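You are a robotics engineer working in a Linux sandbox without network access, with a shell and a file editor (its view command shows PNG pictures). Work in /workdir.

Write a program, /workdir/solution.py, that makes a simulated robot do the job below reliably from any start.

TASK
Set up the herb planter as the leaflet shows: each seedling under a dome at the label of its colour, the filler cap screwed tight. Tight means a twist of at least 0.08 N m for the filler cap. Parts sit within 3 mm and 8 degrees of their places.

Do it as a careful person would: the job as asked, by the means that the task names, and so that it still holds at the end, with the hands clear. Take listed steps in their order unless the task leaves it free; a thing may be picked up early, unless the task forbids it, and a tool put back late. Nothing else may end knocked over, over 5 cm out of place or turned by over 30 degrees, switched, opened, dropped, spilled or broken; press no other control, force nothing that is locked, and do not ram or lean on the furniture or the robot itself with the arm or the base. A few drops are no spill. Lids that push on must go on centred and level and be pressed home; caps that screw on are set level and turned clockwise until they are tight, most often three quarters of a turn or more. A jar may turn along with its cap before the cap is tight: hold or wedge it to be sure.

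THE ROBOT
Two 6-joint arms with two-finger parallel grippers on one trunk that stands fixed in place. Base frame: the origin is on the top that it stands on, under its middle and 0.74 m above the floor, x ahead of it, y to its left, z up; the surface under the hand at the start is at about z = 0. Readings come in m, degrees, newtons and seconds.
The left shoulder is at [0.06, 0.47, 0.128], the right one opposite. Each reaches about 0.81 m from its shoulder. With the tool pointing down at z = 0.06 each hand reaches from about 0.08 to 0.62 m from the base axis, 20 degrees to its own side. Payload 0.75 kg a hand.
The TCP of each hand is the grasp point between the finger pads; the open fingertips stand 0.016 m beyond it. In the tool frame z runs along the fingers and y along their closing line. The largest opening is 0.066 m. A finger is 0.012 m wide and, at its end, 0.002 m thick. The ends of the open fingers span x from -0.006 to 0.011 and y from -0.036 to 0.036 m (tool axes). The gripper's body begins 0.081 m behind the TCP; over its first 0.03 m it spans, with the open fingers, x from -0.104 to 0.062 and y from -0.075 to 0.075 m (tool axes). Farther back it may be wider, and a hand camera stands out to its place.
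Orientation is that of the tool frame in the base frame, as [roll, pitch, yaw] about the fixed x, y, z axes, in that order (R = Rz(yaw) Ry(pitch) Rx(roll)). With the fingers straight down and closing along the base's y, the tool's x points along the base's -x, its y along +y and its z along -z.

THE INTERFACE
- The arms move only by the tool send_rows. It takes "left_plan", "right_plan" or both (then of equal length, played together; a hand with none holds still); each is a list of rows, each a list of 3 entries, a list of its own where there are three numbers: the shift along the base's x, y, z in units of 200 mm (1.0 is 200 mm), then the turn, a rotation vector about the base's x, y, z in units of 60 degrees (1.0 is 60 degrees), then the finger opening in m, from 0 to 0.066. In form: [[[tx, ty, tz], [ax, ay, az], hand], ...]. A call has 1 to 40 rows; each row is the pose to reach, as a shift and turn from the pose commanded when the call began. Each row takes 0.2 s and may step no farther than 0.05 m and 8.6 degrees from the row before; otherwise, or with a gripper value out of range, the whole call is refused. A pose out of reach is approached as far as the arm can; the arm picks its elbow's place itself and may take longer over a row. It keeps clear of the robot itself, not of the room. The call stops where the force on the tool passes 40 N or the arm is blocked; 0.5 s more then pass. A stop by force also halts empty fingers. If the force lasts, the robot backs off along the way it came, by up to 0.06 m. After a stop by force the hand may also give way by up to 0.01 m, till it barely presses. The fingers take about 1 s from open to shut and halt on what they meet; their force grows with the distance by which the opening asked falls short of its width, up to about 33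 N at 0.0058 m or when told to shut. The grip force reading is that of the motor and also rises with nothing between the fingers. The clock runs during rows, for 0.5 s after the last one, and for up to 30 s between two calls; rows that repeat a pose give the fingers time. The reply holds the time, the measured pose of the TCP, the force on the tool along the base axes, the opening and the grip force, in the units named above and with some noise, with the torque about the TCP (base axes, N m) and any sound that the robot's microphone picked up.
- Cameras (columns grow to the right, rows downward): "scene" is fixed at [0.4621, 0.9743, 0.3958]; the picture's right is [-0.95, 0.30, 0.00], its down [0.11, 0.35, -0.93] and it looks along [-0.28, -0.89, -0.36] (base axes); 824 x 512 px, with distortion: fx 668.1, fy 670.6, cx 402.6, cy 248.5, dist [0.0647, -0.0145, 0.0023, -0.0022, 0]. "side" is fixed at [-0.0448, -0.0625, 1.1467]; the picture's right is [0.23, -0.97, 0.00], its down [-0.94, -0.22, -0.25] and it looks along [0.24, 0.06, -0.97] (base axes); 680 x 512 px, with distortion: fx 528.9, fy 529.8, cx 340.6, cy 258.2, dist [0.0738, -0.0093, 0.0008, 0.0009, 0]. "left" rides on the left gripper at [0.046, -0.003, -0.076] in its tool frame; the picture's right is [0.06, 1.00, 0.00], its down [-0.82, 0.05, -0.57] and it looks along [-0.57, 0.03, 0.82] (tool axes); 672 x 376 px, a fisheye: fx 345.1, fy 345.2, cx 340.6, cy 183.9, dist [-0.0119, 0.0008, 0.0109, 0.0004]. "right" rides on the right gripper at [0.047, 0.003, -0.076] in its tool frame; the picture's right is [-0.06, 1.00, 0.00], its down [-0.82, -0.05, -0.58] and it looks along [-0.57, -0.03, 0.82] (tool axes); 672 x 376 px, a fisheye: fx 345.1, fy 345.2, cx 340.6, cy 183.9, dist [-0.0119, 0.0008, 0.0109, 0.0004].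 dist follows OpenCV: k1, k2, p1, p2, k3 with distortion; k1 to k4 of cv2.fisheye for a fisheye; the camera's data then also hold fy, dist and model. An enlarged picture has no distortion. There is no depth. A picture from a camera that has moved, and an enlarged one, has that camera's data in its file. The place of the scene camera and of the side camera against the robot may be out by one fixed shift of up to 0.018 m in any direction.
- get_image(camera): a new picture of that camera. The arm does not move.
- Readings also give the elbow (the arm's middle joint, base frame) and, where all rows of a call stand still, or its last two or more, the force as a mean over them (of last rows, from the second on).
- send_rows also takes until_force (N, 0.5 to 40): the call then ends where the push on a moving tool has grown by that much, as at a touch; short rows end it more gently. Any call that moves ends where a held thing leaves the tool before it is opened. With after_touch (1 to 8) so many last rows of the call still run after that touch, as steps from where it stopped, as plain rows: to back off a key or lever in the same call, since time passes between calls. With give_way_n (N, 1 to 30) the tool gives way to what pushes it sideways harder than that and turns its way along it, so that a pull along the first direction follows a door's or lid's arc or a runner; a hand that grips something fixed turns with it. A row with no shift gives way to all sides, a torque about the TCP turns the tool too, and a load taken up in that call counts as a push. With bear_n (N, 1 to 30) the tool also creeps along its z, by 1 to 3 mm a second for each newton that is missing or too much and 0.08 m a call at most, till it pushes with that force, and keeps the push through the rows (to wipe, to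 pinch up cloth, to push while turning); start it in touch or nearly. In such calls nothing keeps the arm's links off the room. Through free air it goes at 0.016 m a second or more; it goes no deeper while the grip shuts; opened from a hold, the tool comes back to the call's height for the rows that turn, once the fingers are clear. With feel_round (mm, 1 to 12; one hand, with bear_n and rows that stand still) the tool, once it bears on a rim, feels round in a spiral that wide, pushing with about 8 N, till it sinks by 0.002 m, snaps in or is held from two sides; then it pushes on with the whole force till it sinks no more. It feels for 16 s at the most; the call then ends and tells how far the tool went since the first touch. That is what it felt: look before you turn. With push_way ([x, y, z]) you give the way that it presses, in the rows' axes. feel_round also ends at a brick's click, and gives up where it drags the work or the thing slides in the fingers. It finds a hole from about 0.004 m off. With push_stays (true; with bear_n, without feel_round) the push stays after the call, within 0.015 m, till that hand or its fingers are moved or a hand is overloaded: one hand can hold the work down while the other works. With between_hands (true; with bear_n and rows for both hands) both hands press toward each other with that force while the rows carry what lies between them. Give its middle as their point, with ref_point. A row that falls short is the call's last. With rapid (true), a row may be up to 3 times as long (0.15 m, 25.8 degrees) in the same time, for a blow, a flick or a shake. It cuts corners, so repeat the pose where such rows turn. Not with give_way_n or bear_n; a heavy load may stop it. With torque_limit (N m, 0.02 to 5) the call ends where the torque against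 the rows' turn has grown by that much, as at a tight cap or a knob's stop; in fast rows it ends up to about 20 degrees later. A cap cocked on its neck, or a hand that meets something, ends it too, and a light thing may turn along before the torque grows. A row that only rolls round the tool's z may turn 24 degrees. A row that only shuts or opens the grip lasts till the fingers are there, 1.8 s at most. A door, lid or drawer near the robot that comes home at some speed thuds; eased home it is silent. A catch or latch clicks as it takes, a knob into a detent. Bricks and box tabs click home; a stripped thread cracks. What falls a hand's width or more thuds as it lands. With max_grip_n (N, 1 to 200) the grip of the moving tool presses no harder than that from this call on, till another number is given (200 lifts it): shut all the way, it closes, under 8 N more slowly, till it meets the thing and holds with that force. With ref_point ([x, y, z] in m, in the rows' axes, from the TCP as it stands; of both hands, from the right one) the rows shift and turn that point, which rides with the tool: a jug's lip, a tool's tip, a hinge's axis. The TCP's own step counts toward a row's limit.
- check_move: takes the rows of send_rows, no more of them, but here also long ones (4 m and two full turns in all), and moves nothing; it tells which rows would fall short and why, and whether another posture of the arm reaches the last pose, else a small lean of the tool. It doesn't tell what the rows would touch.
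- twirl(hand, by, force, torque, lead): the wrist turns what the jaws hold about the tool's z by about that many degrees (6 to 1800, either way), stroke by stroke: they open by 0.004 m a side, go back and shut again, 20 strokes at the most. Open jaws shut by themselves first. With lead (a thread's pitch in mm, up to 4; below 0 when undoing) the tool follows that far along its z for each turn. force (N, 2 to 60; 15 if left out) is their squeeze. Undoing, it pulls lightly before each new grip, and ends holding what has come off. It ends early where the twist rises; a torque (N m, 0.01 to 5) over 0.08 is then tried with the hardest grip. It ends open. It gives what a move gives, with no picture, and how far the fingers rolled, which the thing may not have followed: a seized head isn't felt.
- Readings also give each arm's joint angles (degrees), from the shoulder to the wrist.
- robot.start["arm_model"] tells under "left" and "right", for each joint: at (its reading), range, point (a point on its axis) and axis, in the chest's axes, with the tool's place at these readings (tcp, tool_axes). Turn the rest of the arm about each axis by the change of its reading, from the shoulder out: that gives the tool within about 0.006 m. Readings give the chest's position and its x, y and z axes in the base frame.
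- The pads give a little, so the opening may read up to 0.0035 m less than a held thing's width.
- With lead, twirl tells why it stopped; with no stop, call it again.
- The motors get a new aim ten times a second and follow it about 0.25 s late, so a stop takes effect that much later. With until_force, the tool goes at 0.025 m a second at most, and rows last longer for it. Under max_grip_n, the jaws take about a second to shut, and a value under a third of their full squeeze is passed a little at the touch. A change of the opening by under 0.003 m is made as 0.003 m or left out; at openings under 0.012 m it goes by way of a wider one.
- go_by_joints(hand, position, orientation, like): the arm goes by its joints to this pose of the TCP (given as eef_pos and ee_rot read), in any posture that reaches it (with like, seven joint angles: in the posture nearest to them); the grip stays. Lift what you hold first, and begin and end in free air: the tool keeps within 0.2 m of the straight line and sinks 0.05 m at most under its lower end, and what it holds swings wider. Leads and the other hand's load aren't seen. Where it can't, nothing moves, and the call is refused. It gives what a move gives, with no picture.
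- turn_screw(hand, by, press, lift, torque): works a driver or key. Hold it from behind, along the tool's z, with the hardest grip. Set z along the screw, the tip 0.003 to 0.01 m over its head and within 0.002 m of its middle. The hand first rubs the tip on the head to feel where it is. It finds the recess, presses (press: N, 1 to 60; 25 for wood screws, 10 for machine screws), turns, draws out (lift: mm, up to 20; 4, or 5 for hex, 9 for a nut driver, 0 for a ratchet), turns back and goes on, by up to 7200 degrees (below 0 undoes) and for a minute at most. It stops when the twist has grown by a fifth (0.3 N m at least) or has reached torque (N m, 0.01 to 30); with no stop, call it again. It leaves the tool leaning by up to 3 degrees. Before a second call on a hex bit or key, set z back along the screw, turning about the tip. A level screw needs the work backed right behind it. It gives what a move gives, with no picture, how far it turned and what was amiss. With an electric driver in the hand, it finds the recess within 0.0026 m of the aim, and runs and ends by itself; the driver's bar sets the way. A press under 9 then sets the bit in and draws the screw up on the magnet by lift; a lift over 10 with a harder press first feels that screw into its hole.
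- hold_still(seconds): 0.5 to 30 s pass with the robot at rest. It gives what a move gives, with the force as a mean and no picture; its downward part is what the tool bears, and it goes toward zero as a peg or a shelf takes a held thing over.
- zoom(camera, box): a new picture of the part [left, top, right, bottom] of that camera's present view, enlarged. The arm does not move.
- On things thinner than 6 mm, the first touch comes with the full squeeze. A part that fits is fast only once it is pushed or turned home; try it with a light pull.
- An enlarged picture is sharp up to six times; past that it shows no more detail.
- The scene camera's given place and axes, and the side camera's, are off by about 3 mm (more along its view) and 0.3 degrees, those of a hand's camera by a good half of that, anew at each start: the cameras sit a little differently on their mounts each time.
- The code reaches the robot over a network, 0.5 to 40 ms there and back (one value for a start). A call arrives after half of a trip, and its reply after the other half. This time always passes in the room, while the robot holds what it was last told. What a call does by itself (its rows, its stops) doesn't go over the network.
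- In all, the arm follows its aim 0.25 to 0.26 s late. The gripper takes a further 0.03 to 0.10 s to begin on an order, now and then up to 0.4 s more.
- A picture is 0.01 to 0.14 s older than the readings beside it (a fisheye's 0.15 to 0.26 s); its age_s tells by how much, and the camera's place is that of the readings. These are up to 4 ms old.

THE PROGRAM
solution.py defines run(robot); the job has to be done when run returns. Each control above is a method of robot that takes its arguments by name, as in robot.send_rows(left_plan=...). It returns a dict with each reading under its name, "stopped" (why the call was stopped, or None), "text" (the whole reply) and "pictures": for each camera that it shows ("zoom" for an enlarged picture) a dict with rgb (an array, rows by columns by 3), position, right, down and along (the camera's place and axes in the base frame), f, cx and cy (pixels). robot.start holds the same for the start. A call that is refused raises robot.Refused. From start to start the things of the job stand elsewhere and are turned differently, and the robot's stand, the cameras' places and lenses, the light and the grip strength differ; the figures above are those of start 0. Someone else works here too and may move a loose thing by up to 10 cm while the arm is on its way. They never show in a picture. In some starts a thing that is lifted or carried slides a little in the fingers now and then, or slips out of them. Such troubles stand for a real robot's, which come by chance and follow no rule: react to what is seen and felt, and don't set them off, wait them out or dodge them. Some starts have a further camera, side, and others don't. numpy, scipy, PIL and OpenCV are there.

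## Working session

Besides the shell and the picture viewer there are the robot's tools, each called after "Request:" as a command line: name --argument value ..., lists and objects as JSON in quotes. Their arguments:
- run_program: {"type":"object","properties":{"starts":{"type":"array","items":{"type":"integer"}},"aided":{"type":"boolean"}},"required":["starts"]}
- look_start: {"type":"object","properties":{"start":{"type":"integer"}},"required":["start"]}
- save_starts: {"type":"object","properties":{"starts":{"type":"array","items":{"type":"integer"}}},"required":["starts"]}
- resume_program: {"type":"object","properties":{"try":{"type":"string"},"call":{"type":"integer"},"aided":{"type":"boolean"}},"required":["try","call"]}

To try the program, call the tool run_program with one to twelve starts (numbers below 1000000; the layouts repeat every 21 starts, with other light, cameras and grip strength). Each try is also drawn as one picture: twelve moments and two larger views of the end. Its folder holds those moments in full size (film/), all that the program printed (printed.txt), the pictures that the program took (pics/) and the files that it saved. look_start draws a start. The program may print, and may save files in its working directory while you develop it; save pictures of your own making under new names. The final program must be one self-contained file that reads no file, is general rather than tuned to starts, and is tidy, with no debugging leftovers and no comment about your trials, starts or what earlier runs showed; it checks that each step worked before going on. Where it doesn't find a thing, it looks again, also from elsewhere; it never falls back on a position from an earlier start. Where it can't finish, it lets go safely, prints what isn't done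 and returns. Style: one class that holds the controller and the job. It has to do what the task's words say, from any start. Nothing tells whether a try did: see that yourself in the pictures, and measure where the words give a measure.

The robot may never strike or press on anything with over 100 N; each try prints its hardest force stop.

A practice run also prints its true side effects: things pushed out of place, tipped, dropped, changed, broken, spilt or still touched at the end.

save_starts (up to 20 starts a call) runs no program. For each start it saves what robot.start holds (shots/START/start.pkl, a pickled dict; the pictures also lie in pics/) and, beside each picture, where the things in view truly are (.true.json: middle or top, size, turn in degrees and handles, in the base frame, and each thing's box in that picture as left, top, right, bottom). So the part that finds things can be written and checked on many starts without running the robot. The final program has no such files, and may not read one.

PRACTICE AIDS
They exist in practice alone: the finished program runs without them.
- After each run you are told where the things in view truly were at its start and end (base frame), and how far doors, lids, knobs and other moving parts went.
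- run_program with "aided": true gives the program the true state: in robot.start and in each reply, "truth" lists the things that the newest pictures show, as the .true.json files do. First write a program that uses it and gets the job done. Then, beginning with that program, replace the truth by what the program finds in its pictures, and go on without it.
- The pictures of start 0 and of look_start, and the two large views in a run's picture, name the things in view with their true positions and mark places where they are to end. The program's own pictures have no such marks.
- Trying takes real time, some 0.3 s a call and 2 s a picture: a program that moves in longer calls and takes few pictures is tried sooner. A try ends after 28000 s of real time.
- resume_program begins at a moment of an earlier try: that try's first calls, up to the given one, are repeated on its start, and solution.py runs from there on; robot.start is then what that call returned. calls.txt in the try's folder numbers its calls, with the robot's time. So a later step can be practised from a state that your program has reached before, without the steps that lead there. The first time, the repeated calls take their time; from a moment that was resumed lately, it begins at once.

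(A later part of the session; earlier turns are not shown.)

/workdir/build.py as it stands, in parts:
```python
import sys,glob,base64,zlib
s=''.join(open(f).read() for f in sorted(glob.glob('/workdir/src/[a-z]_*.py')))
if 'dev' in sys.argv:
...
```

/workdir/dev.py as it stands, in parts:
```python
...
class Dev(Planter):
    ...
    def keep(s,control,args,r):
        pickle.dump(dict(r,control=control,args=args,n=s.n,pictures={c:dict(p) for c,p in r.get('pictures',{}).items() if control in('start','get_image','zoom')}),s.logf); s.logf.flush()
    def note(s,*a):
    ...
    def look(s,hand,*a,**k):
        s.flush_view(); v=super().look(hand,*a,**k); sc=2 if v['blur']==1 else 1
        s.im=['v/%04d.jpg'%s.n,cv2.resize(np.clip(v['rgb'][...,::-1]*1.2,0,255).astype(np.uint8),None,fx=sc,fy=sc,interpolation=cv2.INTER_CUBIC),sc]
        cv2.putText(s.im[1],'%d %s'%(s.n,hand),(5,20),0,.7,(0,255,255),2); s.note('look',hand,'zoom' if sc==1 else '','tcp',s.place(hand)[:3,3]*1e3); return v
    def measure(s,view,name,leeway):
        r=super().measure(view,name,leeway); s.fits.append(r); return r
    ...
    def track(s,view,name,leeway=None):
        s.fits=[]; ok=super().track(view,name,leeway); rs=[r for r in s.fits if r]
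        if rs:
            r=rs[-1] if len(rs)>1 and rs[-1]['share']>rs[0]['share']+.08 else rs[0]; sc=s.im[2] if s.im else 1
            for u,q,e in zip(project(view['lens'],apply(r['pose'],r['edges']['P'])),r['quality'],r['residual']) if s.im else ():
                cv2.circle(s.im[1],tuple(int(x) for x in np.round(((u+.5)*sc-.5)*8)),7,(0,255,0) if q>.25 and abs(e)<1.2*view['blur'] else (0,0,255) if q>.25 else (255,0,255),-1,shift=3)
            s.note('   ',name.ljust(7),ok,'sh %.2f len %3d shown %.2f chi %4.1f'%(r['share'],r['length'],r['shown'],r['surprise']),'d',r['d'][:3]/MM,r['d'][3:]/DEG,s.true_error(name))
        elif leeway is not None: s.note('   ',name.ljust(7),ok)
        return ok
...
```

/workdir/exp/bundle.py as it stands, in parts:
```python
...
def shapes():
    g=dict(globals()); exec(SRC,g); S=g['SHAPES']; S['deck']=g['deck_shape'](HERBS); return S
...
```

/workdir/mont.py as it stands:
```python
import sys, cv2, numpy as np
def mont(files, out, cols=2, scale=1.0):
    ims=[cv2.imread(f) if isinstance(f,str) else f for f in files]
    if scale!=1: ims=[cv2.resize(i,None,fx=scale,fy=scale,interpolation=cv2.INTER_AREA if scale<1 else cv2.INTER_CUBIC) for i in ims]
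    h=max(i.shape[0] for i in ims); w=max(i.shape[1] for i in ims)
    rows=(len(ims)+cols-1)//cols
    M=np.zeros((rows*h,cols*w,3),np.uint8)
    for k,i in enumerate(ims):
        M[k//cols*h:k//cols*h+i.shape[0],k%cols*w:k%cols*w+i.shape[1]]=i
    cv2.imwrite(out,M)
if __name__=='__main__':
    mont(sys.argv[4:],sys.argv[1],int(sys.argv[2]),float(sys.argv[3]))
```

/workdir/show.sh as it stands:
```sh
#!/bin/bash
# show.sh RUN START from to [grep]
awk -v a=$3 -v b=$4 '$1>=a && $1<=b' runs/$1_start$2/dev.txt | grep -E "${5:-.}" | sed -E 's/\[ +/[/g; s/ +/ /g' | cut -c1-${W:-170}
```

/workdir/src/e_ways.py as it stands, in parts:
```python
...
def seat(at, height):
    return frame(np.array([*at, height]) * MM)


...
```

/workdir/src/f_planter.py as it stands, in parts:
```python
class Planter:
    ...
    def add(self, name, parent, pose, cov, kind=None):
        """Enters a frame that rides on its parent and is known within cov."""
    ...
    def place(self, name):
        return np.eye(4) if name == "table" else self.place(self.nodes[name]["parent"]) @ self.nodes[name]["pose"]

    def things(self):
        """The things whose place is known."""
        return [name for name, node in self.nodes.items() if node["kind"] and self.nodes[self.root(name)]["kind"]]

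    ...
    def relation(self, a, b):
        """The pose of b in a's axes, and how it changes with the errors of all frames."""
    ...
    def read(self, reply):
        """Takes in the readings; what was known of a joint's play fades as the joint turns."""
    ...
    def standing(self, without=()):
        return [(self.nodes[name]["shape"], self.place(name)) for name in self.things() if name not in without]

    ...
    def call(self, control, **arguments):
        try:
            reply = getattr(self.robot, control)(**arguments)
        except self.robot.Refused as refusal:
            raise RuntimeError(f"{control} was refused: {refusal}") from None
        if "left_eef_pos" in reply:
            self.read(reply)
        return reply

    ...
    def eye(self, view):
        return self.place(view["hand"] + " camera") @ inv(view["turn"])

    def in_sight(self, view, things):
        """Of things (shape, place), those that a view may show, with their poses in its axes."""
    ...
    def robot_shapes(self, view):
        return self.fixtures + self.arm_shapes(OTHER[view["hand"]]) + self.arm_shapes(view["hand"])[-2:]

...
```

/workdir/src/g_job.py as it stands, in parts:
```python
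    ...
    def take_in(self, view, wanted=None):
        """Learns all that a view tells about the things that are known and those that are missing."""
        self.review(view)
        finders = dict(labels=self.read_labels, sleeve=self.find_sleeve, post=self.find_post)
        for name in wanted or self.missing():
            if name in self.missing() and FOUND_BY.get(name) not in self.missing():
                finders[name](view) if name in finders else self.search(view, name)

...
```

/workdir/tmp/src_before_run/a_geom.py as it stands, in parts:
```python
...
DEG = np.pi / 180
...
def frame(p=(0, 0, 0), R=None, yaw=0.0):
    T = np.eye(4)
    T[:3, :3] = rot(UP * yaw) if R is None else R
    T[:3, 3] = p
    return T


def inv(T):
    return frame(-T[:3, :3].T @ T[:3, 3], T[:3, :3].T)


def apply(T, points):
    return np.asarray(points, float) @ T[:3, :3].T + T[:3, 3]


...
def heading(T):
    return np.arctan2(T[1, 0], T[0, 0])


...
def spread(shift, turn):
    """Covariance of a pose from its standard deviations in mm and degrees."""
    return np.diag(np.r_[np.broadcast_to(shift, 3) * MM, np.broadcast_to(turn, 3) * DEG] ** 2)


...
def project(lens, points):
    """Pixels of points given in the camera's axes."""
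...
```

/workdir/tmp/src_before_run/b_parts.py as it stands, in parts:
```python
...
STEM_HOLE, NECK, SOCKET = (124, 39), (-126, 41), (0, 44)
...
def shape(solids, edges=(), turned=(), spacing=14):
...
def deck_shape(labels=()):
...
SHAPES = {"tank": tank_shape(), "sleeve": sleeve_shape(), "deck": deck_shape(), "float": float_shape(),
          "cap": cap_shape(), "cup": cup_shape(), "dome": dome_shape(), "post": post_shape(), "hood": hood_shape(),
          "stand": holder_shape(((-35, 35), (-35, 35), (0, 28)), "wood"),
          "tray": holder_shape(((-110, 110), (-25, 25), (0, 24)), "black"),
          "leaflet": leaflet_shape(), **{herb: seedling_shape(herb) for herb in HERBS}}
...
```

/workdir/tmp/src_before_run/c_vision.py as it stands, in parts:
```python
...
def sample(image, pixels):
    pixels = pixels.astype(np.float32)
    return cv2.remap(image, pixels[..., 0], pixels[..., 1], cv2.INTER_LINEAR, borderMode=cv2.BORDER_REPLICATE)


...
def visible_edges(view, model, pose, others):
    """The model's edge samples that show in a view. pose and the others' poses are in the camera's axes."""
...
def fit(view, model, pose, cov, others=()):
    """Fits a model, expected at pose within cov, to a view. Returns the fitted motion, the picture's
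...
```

View /workdir/tmp/m.jpg

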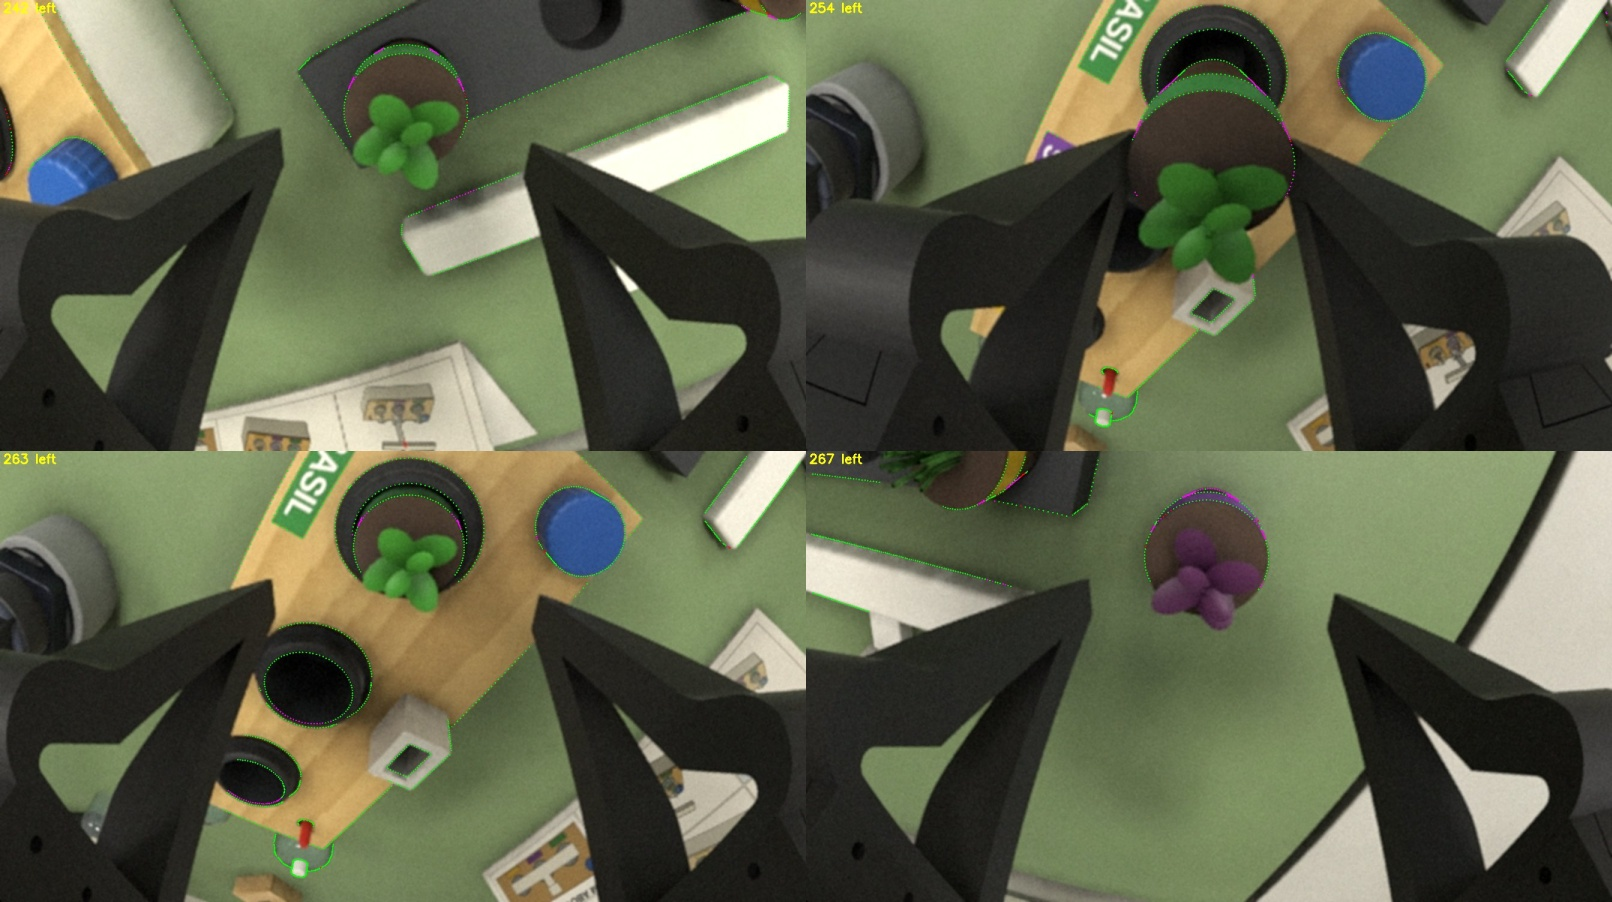

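```bash
cd /workdir && ./show.sh 010 0 95 99 "cap|look|travel"; echo; ./show.sh 010 4 172 180 "look|tank|deck|cap|sleeve|float|travel"; echo; ./show.sh 010 9 144 163 "look|float|sleeve|lower|doubt|steer"; python3 mont.py tmp/m.jpg 2 0.6 runs/010_start0/v/0097.jpg runs/010_start4/v/0174.jpg runs/010_start9/v/0162.jpg runs/010_start9/v/0006.jpg runs/010_start9/v/0007.jpg runs/010_start9/v/0008.jpg 2>&1 | tail -1; ls runs/010_start9/v | head -8
```

```text
 95 285 282 travel left miss [-0.06 0.06 -0.02 0.02 0.16 0.01] q [-8.10 -24.73 100.88 -0.50 103.69 -6.82]
 96 292 287 travel right miss [0.06 0.17 -0.12 0.03 -0.10 0.06] q [41.02 19.17 97.95 -1.13 66.32 -3.42]
 97 292 289 look right tcp [375.25 -191.65 55.66]
 97 292 289 cap False sh 0.00 len 0 shown 1.00 chi 0.0 d [-0.00 0.00 -0.00] [0.00 0.00 0.00] err [53.83 80.46 0.02] tilt 0.0/0
 97 292 289 TROUBLE RuntimeError: the cap is not where it was
 98 297 292 travel right miss [-0.02 -0.08 0.12 0.05 -0.21 0.04] q [50.01 -0.79 90.97 -5.00 90.24 50.71]
 99 297 293 look right tcp [301.94 -196.54 229.64]
 99 297 293 cap True sh 1.00 len 27 shown 1.00 chi 0.4 d [-0.57 0.52 -0.35] [-0.04 -0.03 -0.00] err [6.97 2.66 -0.01] tilt 0.0/0
 99 297 293 FOUND cap [325.97 -271.34 -0.01] err [6.97 2.66 -0.01] tilt 0.0/0
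 99 297 301 PLAN cap right lean 0 cost 2.4 [0.08 -0.09]

 173 464 481 travel left miss [-0.08 -0.42 -0.20 0.18 0.37 -0.13] q [-78.46 40.68 46.36 8.88 81.35 144.24]
 174 464 482 look left tcp [207.02 -93.39 142.26]
 174 464 482 deck False sh 0.89 len 188 shown 0.28 chi 56.3 d [-1.06 0.55 -6.36] [-0.12 -0.06 -0.20] err [0.39 0.22 2.96] tilt 0.1/0 yaw -0.5
 174 464 483 cap False sh 0.61 len 24 shown 0.64 chi 6.6 d [0.39 -1.66 -2.41] [-0.02 -0.12 0.08] err [-0.22 0.64 -0.12] tilt 0.7/0
 174 464 483 deck False sh 0.89 len 188 shown 0.28 chi 45.0 d [-1.08 0.54 -6.35] [-0.11 -0.07 -0.20] err [0.39 0.22 2.96] tilt 0.1/0 yaw -0.5
 174 464 483 cap False sh 0.60 len 24 shown 0.64 chi 0.4 d [0.85 -2.55 -0.84] [-0.16 0.10 0.34] err [-0.22 0.64 -0.12] tilt 0.7/0
 174 464 483 TROUBLE RuntimeError: the tank is not where it was
 177 478 498 travel left miss [0.22 0.31 -0.15 -0.22 0.12 0.24] q [-8.16 -25.07 100.65 0.28 103.96 -8.69]
 179 488 508 travel right miss [0.07 -0.21 0.52 -0.01 -0.08 0.52] q [86.56 17.87 64.28 -3.66 96.11 87.46]
 180 488 509 look right tcp [102.65 -20.49 233.56]
 180 488 514 deck True sh 0.85 len 268 shown 0.61 chi 0.2 d [-0.03 -0.09 -0.04] [0.13 -0.03 0.01] err [0.36 -0.69 2.98] tilt 0.1/0 yaw -0.5
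 180 488 514 FOUND tank [176.56 -20.50 -0.01] err [0.58 -0.50 -0.01] tilt 0.0/0 yaw -0.4

 144 484 420 steer right free miss [-0.37 -0.44 -0.62] rot [0.05 0.12 -0.06] z 164.0 lag [-0.04 -1.01 -0.43 0.02 0.18 -0.26]
 147 495 431 look right tcp [226.83 54.60 176.17]
 147 495 432 float True sh 0.97 len 40 shown 0.63 chi 1.9 d [1.14 -0.45 0.88] [0.27 -0.36 -0.00] err [3.32 -0.51 -0.12] tilt 0.9/1
 148 498 435 steer right free miss [-0.69 -0.20 5.53] rot [0.35 0.43 -0.07] z 128.9 lag [0.21 -1.88 0.07 -0.15 -0.13 0.10]
 149 499 436 steer right free miss [0.60 -1.08 2.27] rot [0.11 0.02 0.22] z 128.9 lag [0.05 -2.35 0.00 0.07 -0.03 -0.06]
 150 499 438 look right tcp [225.71 54.32 126.61]
 150 499 439 float True sh 0.91 len 37 shown 0.64 chi 0.7 d [0.00 -0.02 0.44] [-0.17 0.37 -0.00] err [3.85 -0.26 -0.04] tilt 0.3/1
 150 499 439 doubt tank float 0.35
 151 501 440 steer right free miss [-0.42 0.01 -2.52] rot [-0.14 -0.21 -0.30] z 122.8 lag [-0.11 -1.92 -0.07 0.10 -0.09 -0.12]
 152 503 441 steer right free miss [0.80 0.50 -1.70] rot [0.02 -0.11 -0.00] z 122.8 lag [0.03 -1.30 -0.28 0.05 -0.11 -0.21]
 153 504 443 steer right free miss [0.29 -1.49 -1.52] rot [-0.09 -0.11 0.10] z 122.8 lag [-0.19 -1.72 0.27 0.08 -0.39 -0.05]
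 154 505 444 steer right free miss [-0.10 0.64 -1.47] rot [0.05 -0.10 -0.20] z 122.8 lag [-0.15 -1.76 -0.19 0.07 -0.14 -0.11]
 155 507 445 steer right touch miss [0.79 -0.01 0.64] rot [-0.07 0.20 -0.01] z 114.8 lag [0.00 -1.49 -0.11 -0.11 -0.13 -0.10]
 155 507 445 lower float 0.0210 0.0203
 156 508 446 steer right touch miss [1.09 0.67 2.07] rot [-0.09 0.20 0.17] z 106.8 lag [0.00 -1.32 -0.68 -0.31 0.28 0.22]
 156 508 446 lower float 0.0130 0.0109
 157 510 447 steer right touch miss [-0.33 1.23 2.71] rot [0.24 0.01 -0.04] z 98.8 lag [-0.12 -1.38 -0.72 0.06 0.31 -0.05]
 157 510 447 lower float 0.0050 0.0023
 158 511 449 steer right touch miss [-1.21 -0.26 -2.95] rot [-0.36 -0.59 -0.07] z 90.8 lag [0.07 -0.91 -0.52 0.19 0.49 -0.01]
 158 511 449 lower float -0.0030 0.0000
 160 514 451 steer right free miss [2.00 0.29 -0.39] rot [-0.11 0.20 0.17] z 134.2 lag [-0.01 -1.72 -0.49 -0.15 0.12 -0.03]
 162 515 454 look right tcp [225.08 51.83 134.04]
 162 515 454 sleeve False sh 0.46 len 12 shown 0.80 chi 2.5 d [-0.74 0.02 -0.01] [0.01 -0.14 0.02] 
 162 515 454 float None
 162 515 454 TROUBLE RuntimeError: the float is not where it was

0006.jpg
0008.jpg
0010.jpg
0012.jpg
0014.jpg
0016.jpg
0018.jpg
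0021.jpg
```

```bash
cd /workdir && python3 mont.py tmp/m.jpg 2 0.6 runs/010_start4/v/0174.jpg runs/010_start9/v/0162.jpg runs/010_start9/v/0008.jpg runs/010_start9/v/0030.jpg runs/010_start9/v/0047.jpg runs/010_start9/v/0136.jpg 2>&1 | tail -1; ls runs/010_start9/v | head -30 | tr '\n' ' '
```

```text
0006.jpg 0008.jpg 0010.jpg 0012.jpg 0014.jpg 0016.jpg 0018.jpg 0021.jpg 0023.jpg 0027.jpg 0029.jpg 0031.jpg 0033.jpg 0035.jpg 0037.jpg 0039.jpg 0042.jpg 0044.jpg 0048.jpg 0050.jpg 0052.jpg 0054.jpg 0056.jpg 0058.jpg 0061.jpg 0063.jpg 0065.jpg 0068.jpg 0070.jpg 0072.jpg 
```

View /workdir/tmp/m.jpg

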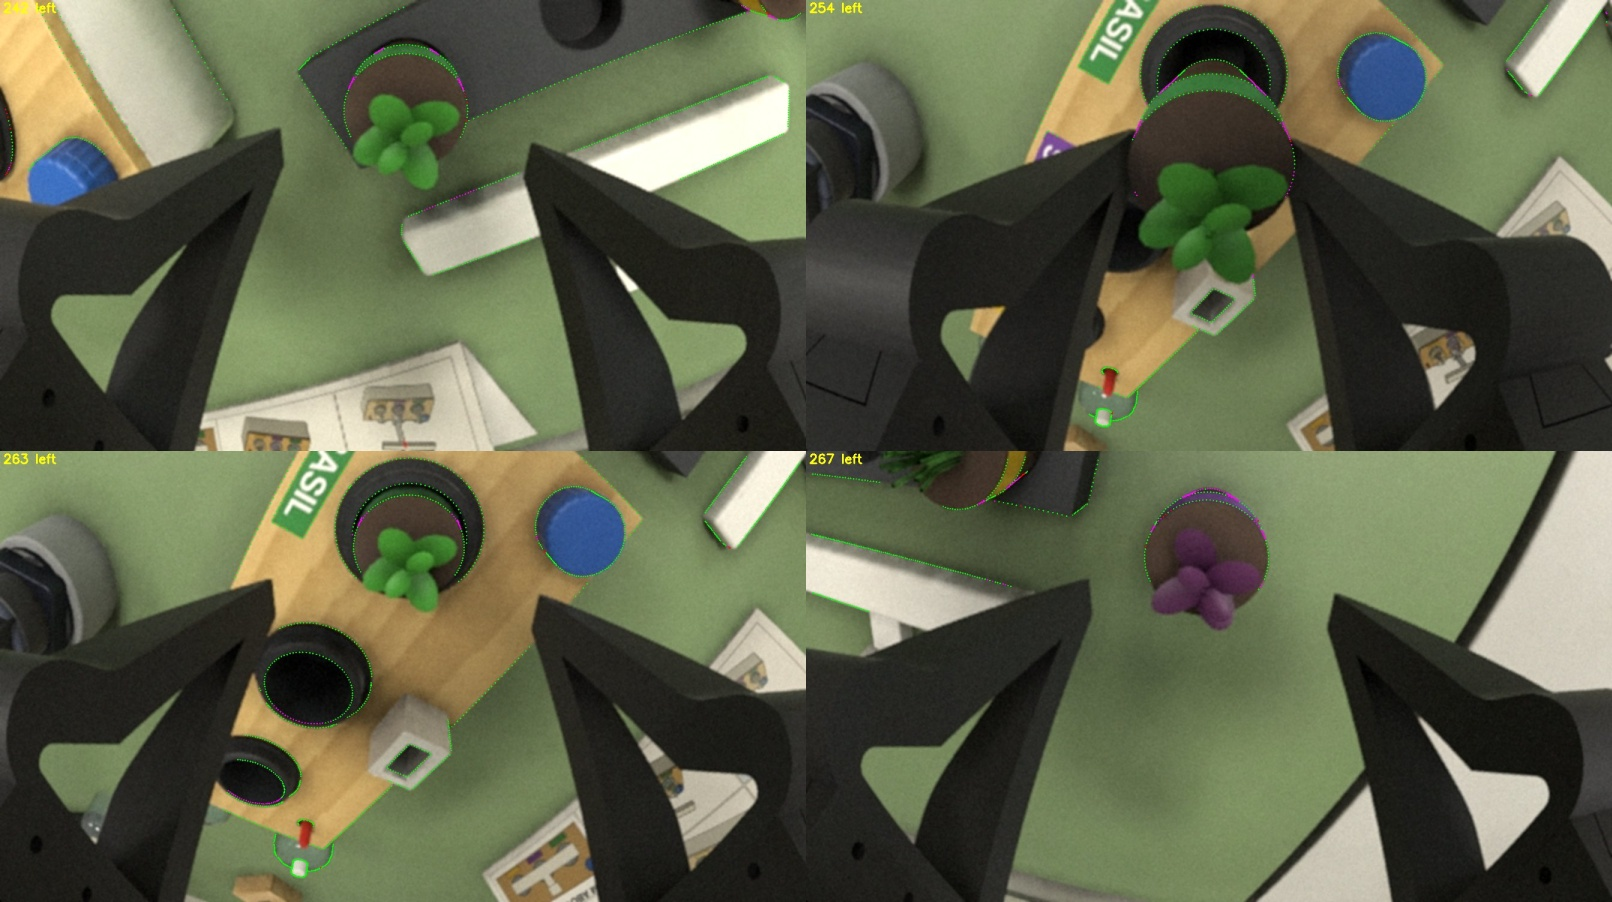

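```bash
cd /workdir && cat > pv.py <<'EOF'
# pv.py cols scale RUN:START:CALL[:x0,y0,x1,y1] ...   -> tmp/m.jpg
import sys,glob,cv2,numpy as np
cols,sc=int(sys.argv[1]),float(sys.argv[2]); ims=[]
for a in sys.argv[3:]:
    r,k,n,*box=a.split(':'); f=min(glob.glob(f'/workdir/runs/{r}_start{k}/v/*.jpg'),key=lambda f:abs(int(f[-8:-4])-int(n)))
    im=cv2.imread(f)
    if box: x0,y0,x1,y1=map(int,box[0].split(',')); im=im[y0:y1,x0:x1]
    W,H=int(1344*sc),int(752*sc); z=min(W/im.shape[1],H/im.shape[0]); im=cv2.resize(im,None,fx=z,fy=z,interpolation=cv2.INTER_AREA if z<1 else cv2.INTER_CUBIC)[:H,:W]
    t=np.zeros((H,W,3),np.uint8); t[:im.shape[0],:im.shape[1]]=im; cv2.putText(t,f'{k}:{int(f[-8:-4])}',(W-90,20),0,.6,(255,255,0),2); ims.append(t)
while len(ims)%cols: ims.append(ims[0]*0)
cv2.imwrite('/workdir/tmp/m.jpg',np.vstack([np.hstack(ims[i:i+cols]) for i in range(0,len(ims),cols)]),[cv2.IMWRITE_JPEG_QUALITY,88])
EOF
python3 pv.py 2 0.55 010:4:174 010:9:162 010:9:8 010:9:29 010:9:48 010:9:136
```

```text
(no output)
```

View /workdir/tmp/m.jpg

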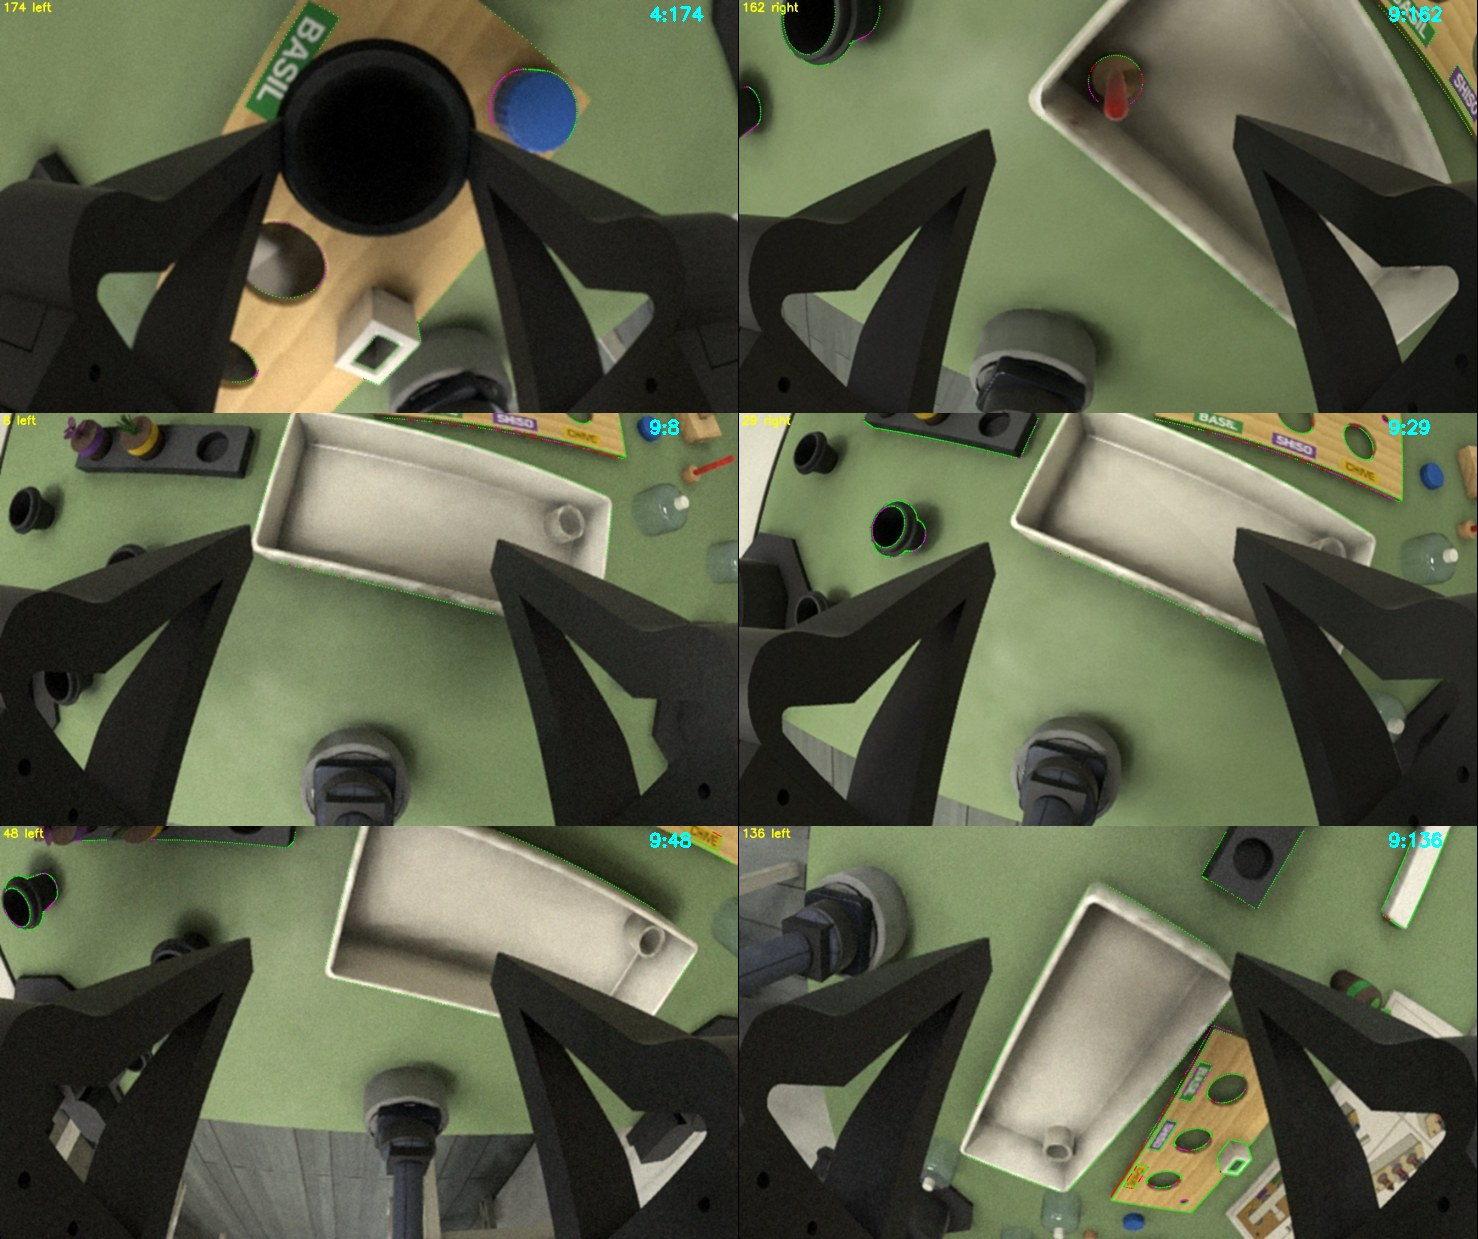

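```bash
cd /workdir && cat > exp/rp.py <<'EOF'
# passive replay helpers:  P,log=load('010',9[,state]);  for n,view in views(P,log,a,b): ...
import sys,pickle,glob,os
exec(''.join(open(f).read() for f in sorted(glob.glob('/workdir/src/[a-z]_*.py'))))
np.set_printoptions(precision=2,suppress=True,linewidth=200)
def readlog(run,k):
    f=open(f'/workdir/runs/{run}_start{k}/log.pkl','rb'); out=[]
    while True:
        try: out.append(pickle.load(f))
        except EOFError: return out
class Fake:
    def __init__(s,start): s.start=start
class Rp(Planter):
    def call(s,control,**a): return s.pending
def load(run,k,n=None):
    log=readlog(run,k); P=Rp(Fake(log[0]))
    if n is not None:
        fs=[f for f in sorted(glob.glob(f'/workdir/runs/{run}_start{k}/state_*.pkl')) if int(f[-8:-4])<=n]
        P.__dict__.update(pickle.load(open(fs[-1],'rb'))); P.shapes=dict(SHAPES,deck=deck_shape(P.labels or ()))
        for name,v in P.nodes.items(): v['shape']=P.shapes.get(name.split()[0])
    else: P.n=0; P.add("leaflet", "table", frame([0.5, 0, 0], yaw=-np.pi / 2), spread(0.01, 0.01), "leaflet")
    return P,log
def views(P,log,upto):
    for r in log:
        if P.n<r['n']<=upto:
            if 'left_eef_pos' in r: P.read(r)
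            elif r['control'] in('get_image','zoom'):
                P.pending=r; P.truth=r.get('truth'); h=r['args']['camera']
                yield r['n'],(P.look(h) if r['control']=='get_image' else P.look(h,np.array([.3,0,0])))
    P.n=upto
def overlay(view,found,pad=25,size=330,label=''):
    uv=project(view['lens'],apply(found['pose'],found['edges']['P'])); c=(uv.min(0)+uv.max(0))/2; h=(uv.max(0)-uv.min(0)).max()/2+pad; z=size/(2*h)
    M=np.array([[z,0,size/2-c[0]*z],[0,z,size/2-c[1]*z]]); im=cv2.warpAffine(np.clip(view['rgb'][...,::-1]*1.15,0,255).astype(np.uint8),M,(size,size),flags=cv2.INTER_CUBIC)
    for u,q,e in zip(uv*z+M[:,2],found['quality'],found['residual']):
        cv2.circle(im,tuple(int(x) for x in np.round(u*8)),8,(0,255,0) if q>.25 and abs(e)<1.2*view['blur'] else (0,0,255) if q>.25 else (255,0,255),-1,shift=3)
    cv2.putText(im,label+' %.2f/%d'%(found['share'],found['length']),(3,15),0,.5,(0,255,255),1); return im
def sheet(ims,cols,name='/workdir/tmp/m.jpg'):
    ims=list(ims)
    while len(ims)%cols: ims.append(ims[0]*0)
    cv2.imwrite(name,np.vstack([np.hstack(ims[i:i+cols]) for i in range(0,len(ims),cols)]),[cv2.IMWRITE_JPEG_QUALITY,88])
EOF
cat > tmp/t.py <<'EOF'
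exec(open('/workdir/exp/rp.py').read())
P,log=load('010',9); ims=[]
for n,v in views(P,log,60):
    P.take_in(v,['deck','tank'])
    if 'tank' not in P.things(): continue
    sh=[]
    for side in (1,-1):
        P.add("sleeve", "tank", seat(np.multiply(STEM_HOLE, side), 0), spread((0.2, 0.2, 0.05), 0.01), "sleeve")
        f=P.measure(v,'sleeve',spread((1,1,.3),.1)); sh.append(f and round(f['share'],2))
        if f and P.place('sleeve')[1,3]<-.1: ims.append(overlay(v,f,label=str(n),size=260))
    P.nodes['sleeve']['kind']=None
    print(n,sh,'%.0f'%(heading(P.place('tank'))/DEG),end=' | ')
sheet(ims[:10],5)
EOF
python3 tmp/t.py
```

```text
6 [np.float64(0.64), None] 80 | 8 [np.float64(0.65), None] 78 | 10 [None, None] 78 | 12 [None, None] 78 | 14 [None, None] 78 | 16 [None, None] 78 | 18 [None, None] 78 | 21 [None, None] 78 | 23 [None, None] 78 | 27 [None, None] 79 | 29 [np.float64(0.66), None] 79 | 31 [None, None] 79 | 33 [None, None] 79 | 35 [None, None] 79 | 37 [None, None] 79 | 39 [None, None] 79 | 42 [None, None] 79 | 44 [None, None] 79 | 48 [np.float64(0.66), None] 79 | 50 [None, None] 79 | 52 [np.float64(0.53), None] 79 | 54 [None, None] 79 | 56 [np.float64(0.61), None] 79 | 58 [None, None] 79 | Traceback (most recent call last):
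  File "/workdir/tmp/t.py", line 13, in <module>
    sheet(ims[:10],5)
    ~~~~~^^^^^^^^^^^^
  File "<string>", line 39, in sheet
    return _nx.concatenate(arrs, 0, dtype=dtype, casting=casting)
           ~~~~~~~~~~~~~~~^^^^^^^^^^^^^^^^^^^^^^^^^^^^^^^^^^^^^^^
ValueError: need at least one array to concatenate
```

View /workdir/tmp/m.jpg

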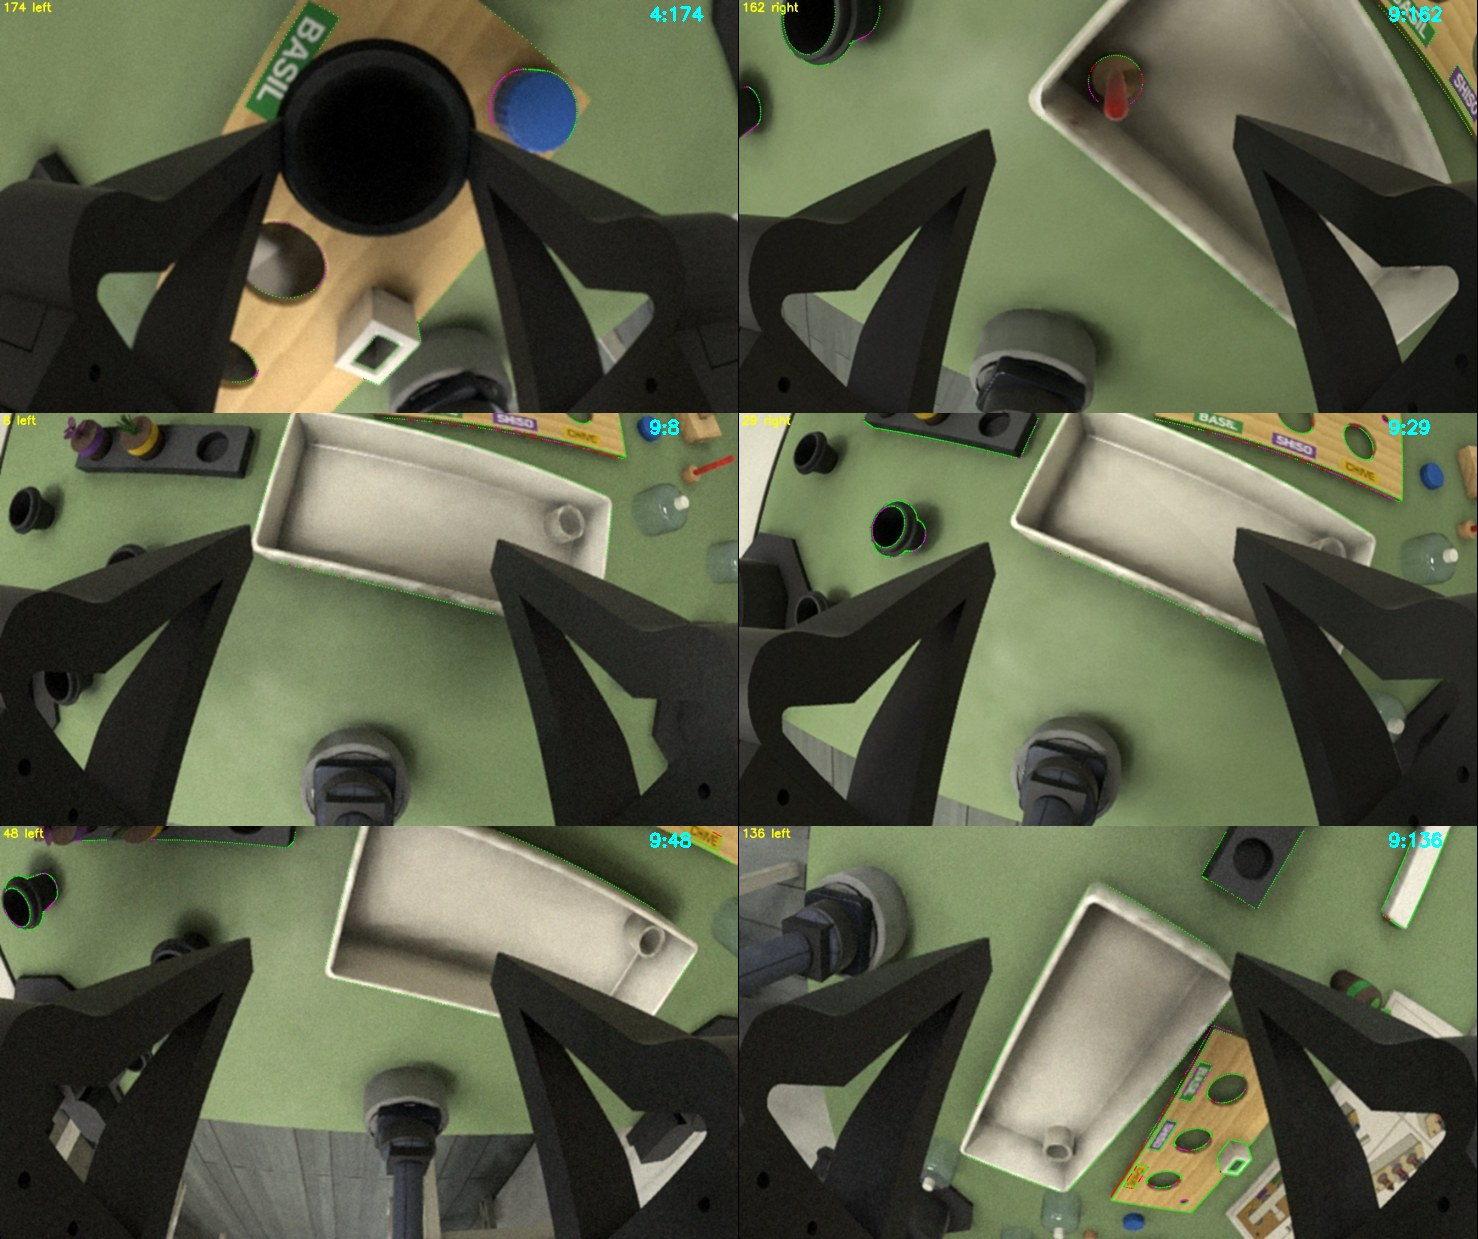

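```bash
cd /workdir && rm tmp/m.jpg; cat > tmp/t.py <<'EOF'
exec(open('/workdir/exp/rp.py').read())
P,log=load('010',9); ims=[]
for n,v in views(P,log,48):
    P.take_in(v,['deck','tank'])
    if n not in(6,8,48): continue
    for side in (1,-1):
        P.add("sleeve", "tank", seat(np.multiply(STEM_HOLE, side), 0), spread((0.2, 0.2, 0.05), 0.01), "sleeve")
        T,H=P.relation(v['hand']+' camera','sleeve'); others=P.in_sight(v,P.standing(['sleeve'])+P.robot_shapes(v))
        f=fit(v,SHAPES['sleeve'],v['turn']@T,H@P.cov@H.T+spread(1,.1),others)
        print(n,side,P.place('sleeve')[:3,3],f and (f['edges']['weight'].sum(),f['shown']))
        f=f or fit(v,SHAPES['sleeve'],v['turn']@T,H@P.cov@H.T+spread(1,.1),[])
        if f: ims.append(overlay(v,f,label=str(n),size=260))
    P.nodes['sleeve']['kind']=None
sheet(ims,6)
EOF
python3 tmp/t.py
```

```text
6 1 [ 0.22  0.06 -0.  ] (np.float64(17.54101671026386), np.float64(0.9999999856321842))
6 -1 [ 0.26 -0.2   0.  ] None
8 1 [ 0.22  0.06 -0.  ] (np.float64(18.829751864364127), np.float64(0.999999986338798))
8 -1 [ 0.25 -0.2   0.  ] None
48 1 [0.23 0.06 0.  ] (np.float64(21.269038704648093), np.float64(0.9999999869451699))
48 -1 [ 0.26 -0.2   0.  ] None
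```

```bash
cd /workdir && cat > tmp/t.py <<'EOF'
exec(open('/workdir/exp/rp.py').read())
P,log=load('010',9); ims=[]
for n,v in views(P,log,8):
    P.take_in(v,['deck','tank'])
im=cv2.resize(np.clip(v['rgb'][...,::-1]*1.15,0,255).astype(np.uint8),None,fx=2,fy=2)
for side,c in ((1,(0,0,255)),(-1,(255,0,0))):
    P.add("sleeve", "tank", seat(np.multiply(STEM_HOLE, side), 0), spread((0.2, 0.2, 0.05), 0.01), "sleeve")
    pose=inv(P.eye(v))@P.place('sleeve')
    e=visible_edges(v,SHAPES['sleeve'],pose,[]); print(side,P.place('sleeve')[:3,3],pose[:3,3],len(e['P']),e['weight'].sum())
    for u in project(v['lens'],apply(pose,SHAPES['sleeve']['edges']['P'])): cv2.circle(im,(int(u[0]*2),int(u[1]*2)),1,c,-1)
print(P.place('tank')[:3,3],P.place('deck')[:3,3],[ (t['name'],t['centre']) for t in P.truth or []][:3])
cv2.imwrite('/workdir/tmp/m.jpg',im[:500])
EOF
python3 tmp/t.py
```

```text
1 [ 0.22  0.06 -0.  ] [-0.07 -0.07  0.35] 77 18.575813876073155
-1 [ 0.25 -0.2   0.  ] [ 0.19 -0.09  0.36] 78 3.247682792095288
[ 0.24 -0.07 -0.  ] [ 0.42 -0.16 -0.  ] [('planter tank', [0.241, -0.072, 0.035]), ('level float', [0.362, -0.439, 0.045]), ('planter deck', [0.422, -0.158, 0.021])]
```

View /workdir/tmp/m.jpg

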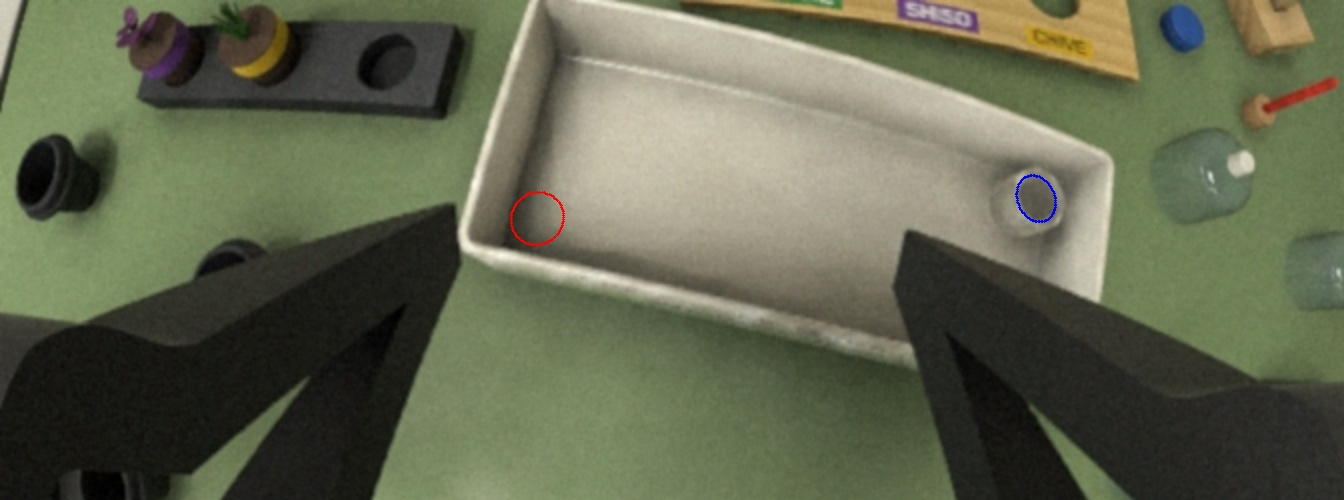

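```bash
cd /workdir && sed -i 's/$/ /;' /dev/null; cat > tmp/t.py <<'EOF'
exec(open('/workdir/exp/rp.py').read())
def contrast(P,v,side):
    pose=inv(P.eye(v))@P.place('tank')@seat(np.multiply(STEM_HOLE,side),0)
    e=visible_edges(v,SHAPES['sleeve'],pose,P.in_sight(v,P.standing(['sleeve'])+P.robot_shapes(v)))
    if e['shown']<.75: return None
    rim,hole=[sample(v['rgb'],project(v['lens'],apply(pose,e['P']*[k,k,1]))[None]).sum(-1)[0] for k in (1.12,.8)]
    r=np.log(rim/hole); return '%.2f/%.2f@%d'%(np.percentile(r,25),np.median(r),np.linalg.norm(pose[:3,3])*100)
for run,k in (('010',0),('010',4),('010',9),('010',12)):
    P,log=load(run,k); yaw=[t['yaw'] for t in log[0]['truth'] if t['name']=='planter tank'][0]; T=[];F=[]
    for n,v in views(P,log,46 if k in(0,4) else 100):
        P.take_in(v,['deck','tank'])
        if 'tank' not in P.things(): continue
        s=1 if np.cos(heading(P.place('tank'))-yaw*DEG)>0 else -1
        T.append(contrast(P,v,s)); F.append(contrast(P,v,-s))
    print(k,'true ',*[x for x in T if x]); print(k,'false',*[x for x in F if x])
EOF
python3 tmp/t.py;  ./show.sh 010 4 200 208 "deck|cup 1|travel|cap"
```

```text
0 true  0.05/0.25@38 0.09/0.27@37 0.26/0.33@35 0.30/0.40@50 0.07/0.34@37 0.12/0.22@37
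0 false 0.07/0.17@41 0.00/0.02@35
4 true  0.29/0.68@36 0.16/0.26@41
4 false -0.02/0.01@40 -0.03/0.02@56 -0.02/0.01@38
9 true  0.29/0.35@41 0.32/0.39@50 0.39/0.47@40 0.36/0.42@46 0.31/0.51@41 0.32/0.42@51 0.27/0.31@59 0.17/0.23@74
9 false -0.16/-0.11@37 -0.14/-0.06@36 -0.13/0.00@38 -0.12/0.00@37 0.01/0.11@41 -0.09/0.01@50 0.03/0.14@32 0.07/0.14@38 -0.11/0.00@32 -0.08/0.01@38 -0.22/-0.04@32 -0.04/0.02@39 0.14/0.16@42
12 true  0.23/0.36@35 0.30/0.78@39 0.28/0.44@36 0.29/0.97@35 0.20/0.63@49 0.29/0.83@42 0.51/0.80@36 0.28/0.77@45 0.22/0.50@43
12 false -0.04/0.02@43 0.00/0.02@45 0.03/0.05@42 0.02/0.04@39 0.02/0.03@58 -0.02/-0.02@72 -0.04/0.02@38
 203 542 571 travel left miss [-0.04 0.00 0.51 -0.05 -0.38 -0.07] q [-78.42 40.67 44.66 9.19 82.54 144.49]
 204 542 573 deck True sh 0.90 len 196 shown 0.29 chi 3.7 d [0.63 0.10 -1.68] [-0.19 -0.05 -0.05] err [0.30 -0.42 2.81] tilt 0.1/0 yaw -0.6
 204 542 573 cap True sh 0.97 len 35 shown 0.62 chi 0.8 d [-0.06 0.07 -0.62] [0.87 -0.33 0.00] err [-0.29 -0.00 -0.43] tilt 0.5/0
 204 542 574 cup 1 True sh 0.88 len 156 shown 0.87 chi 2.3 d [0.92 -0.20 -0.45] [-0.06 0.32 -0.00] err [-0.22 0.08 -0.80] tilt 0.5/0
 206 544 578 deck True sh 0.90 len 164 shown 0.22 chi 5.0 d [-0.34 0.27 0.83] [0.05 0.14 0.10] err [0.17 -0.52 2.86] tilt 0.1/0 yaw -0.5
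 206 544 578 cap True sh 0.86 len 36 shown 0.59 chi 0.5 d [-0.08 0.15 0.07] [-0.61 0.42 -0.01] err [-0.41 -0.06 -0.33] tilt 0.6/0
 206 544 579 cup 1 True sh 0.87 len 154 shown 0.87 chi 2.8 d [-0.25 0.16 0.01] [0.05 -0.20 -0.00] err [-0.45 0.62 -1.89] tilt 0.3/0
 206 544 579 doubt deck cup 1 0.33sed: couldn't edit /dev/null: not a regular file
```

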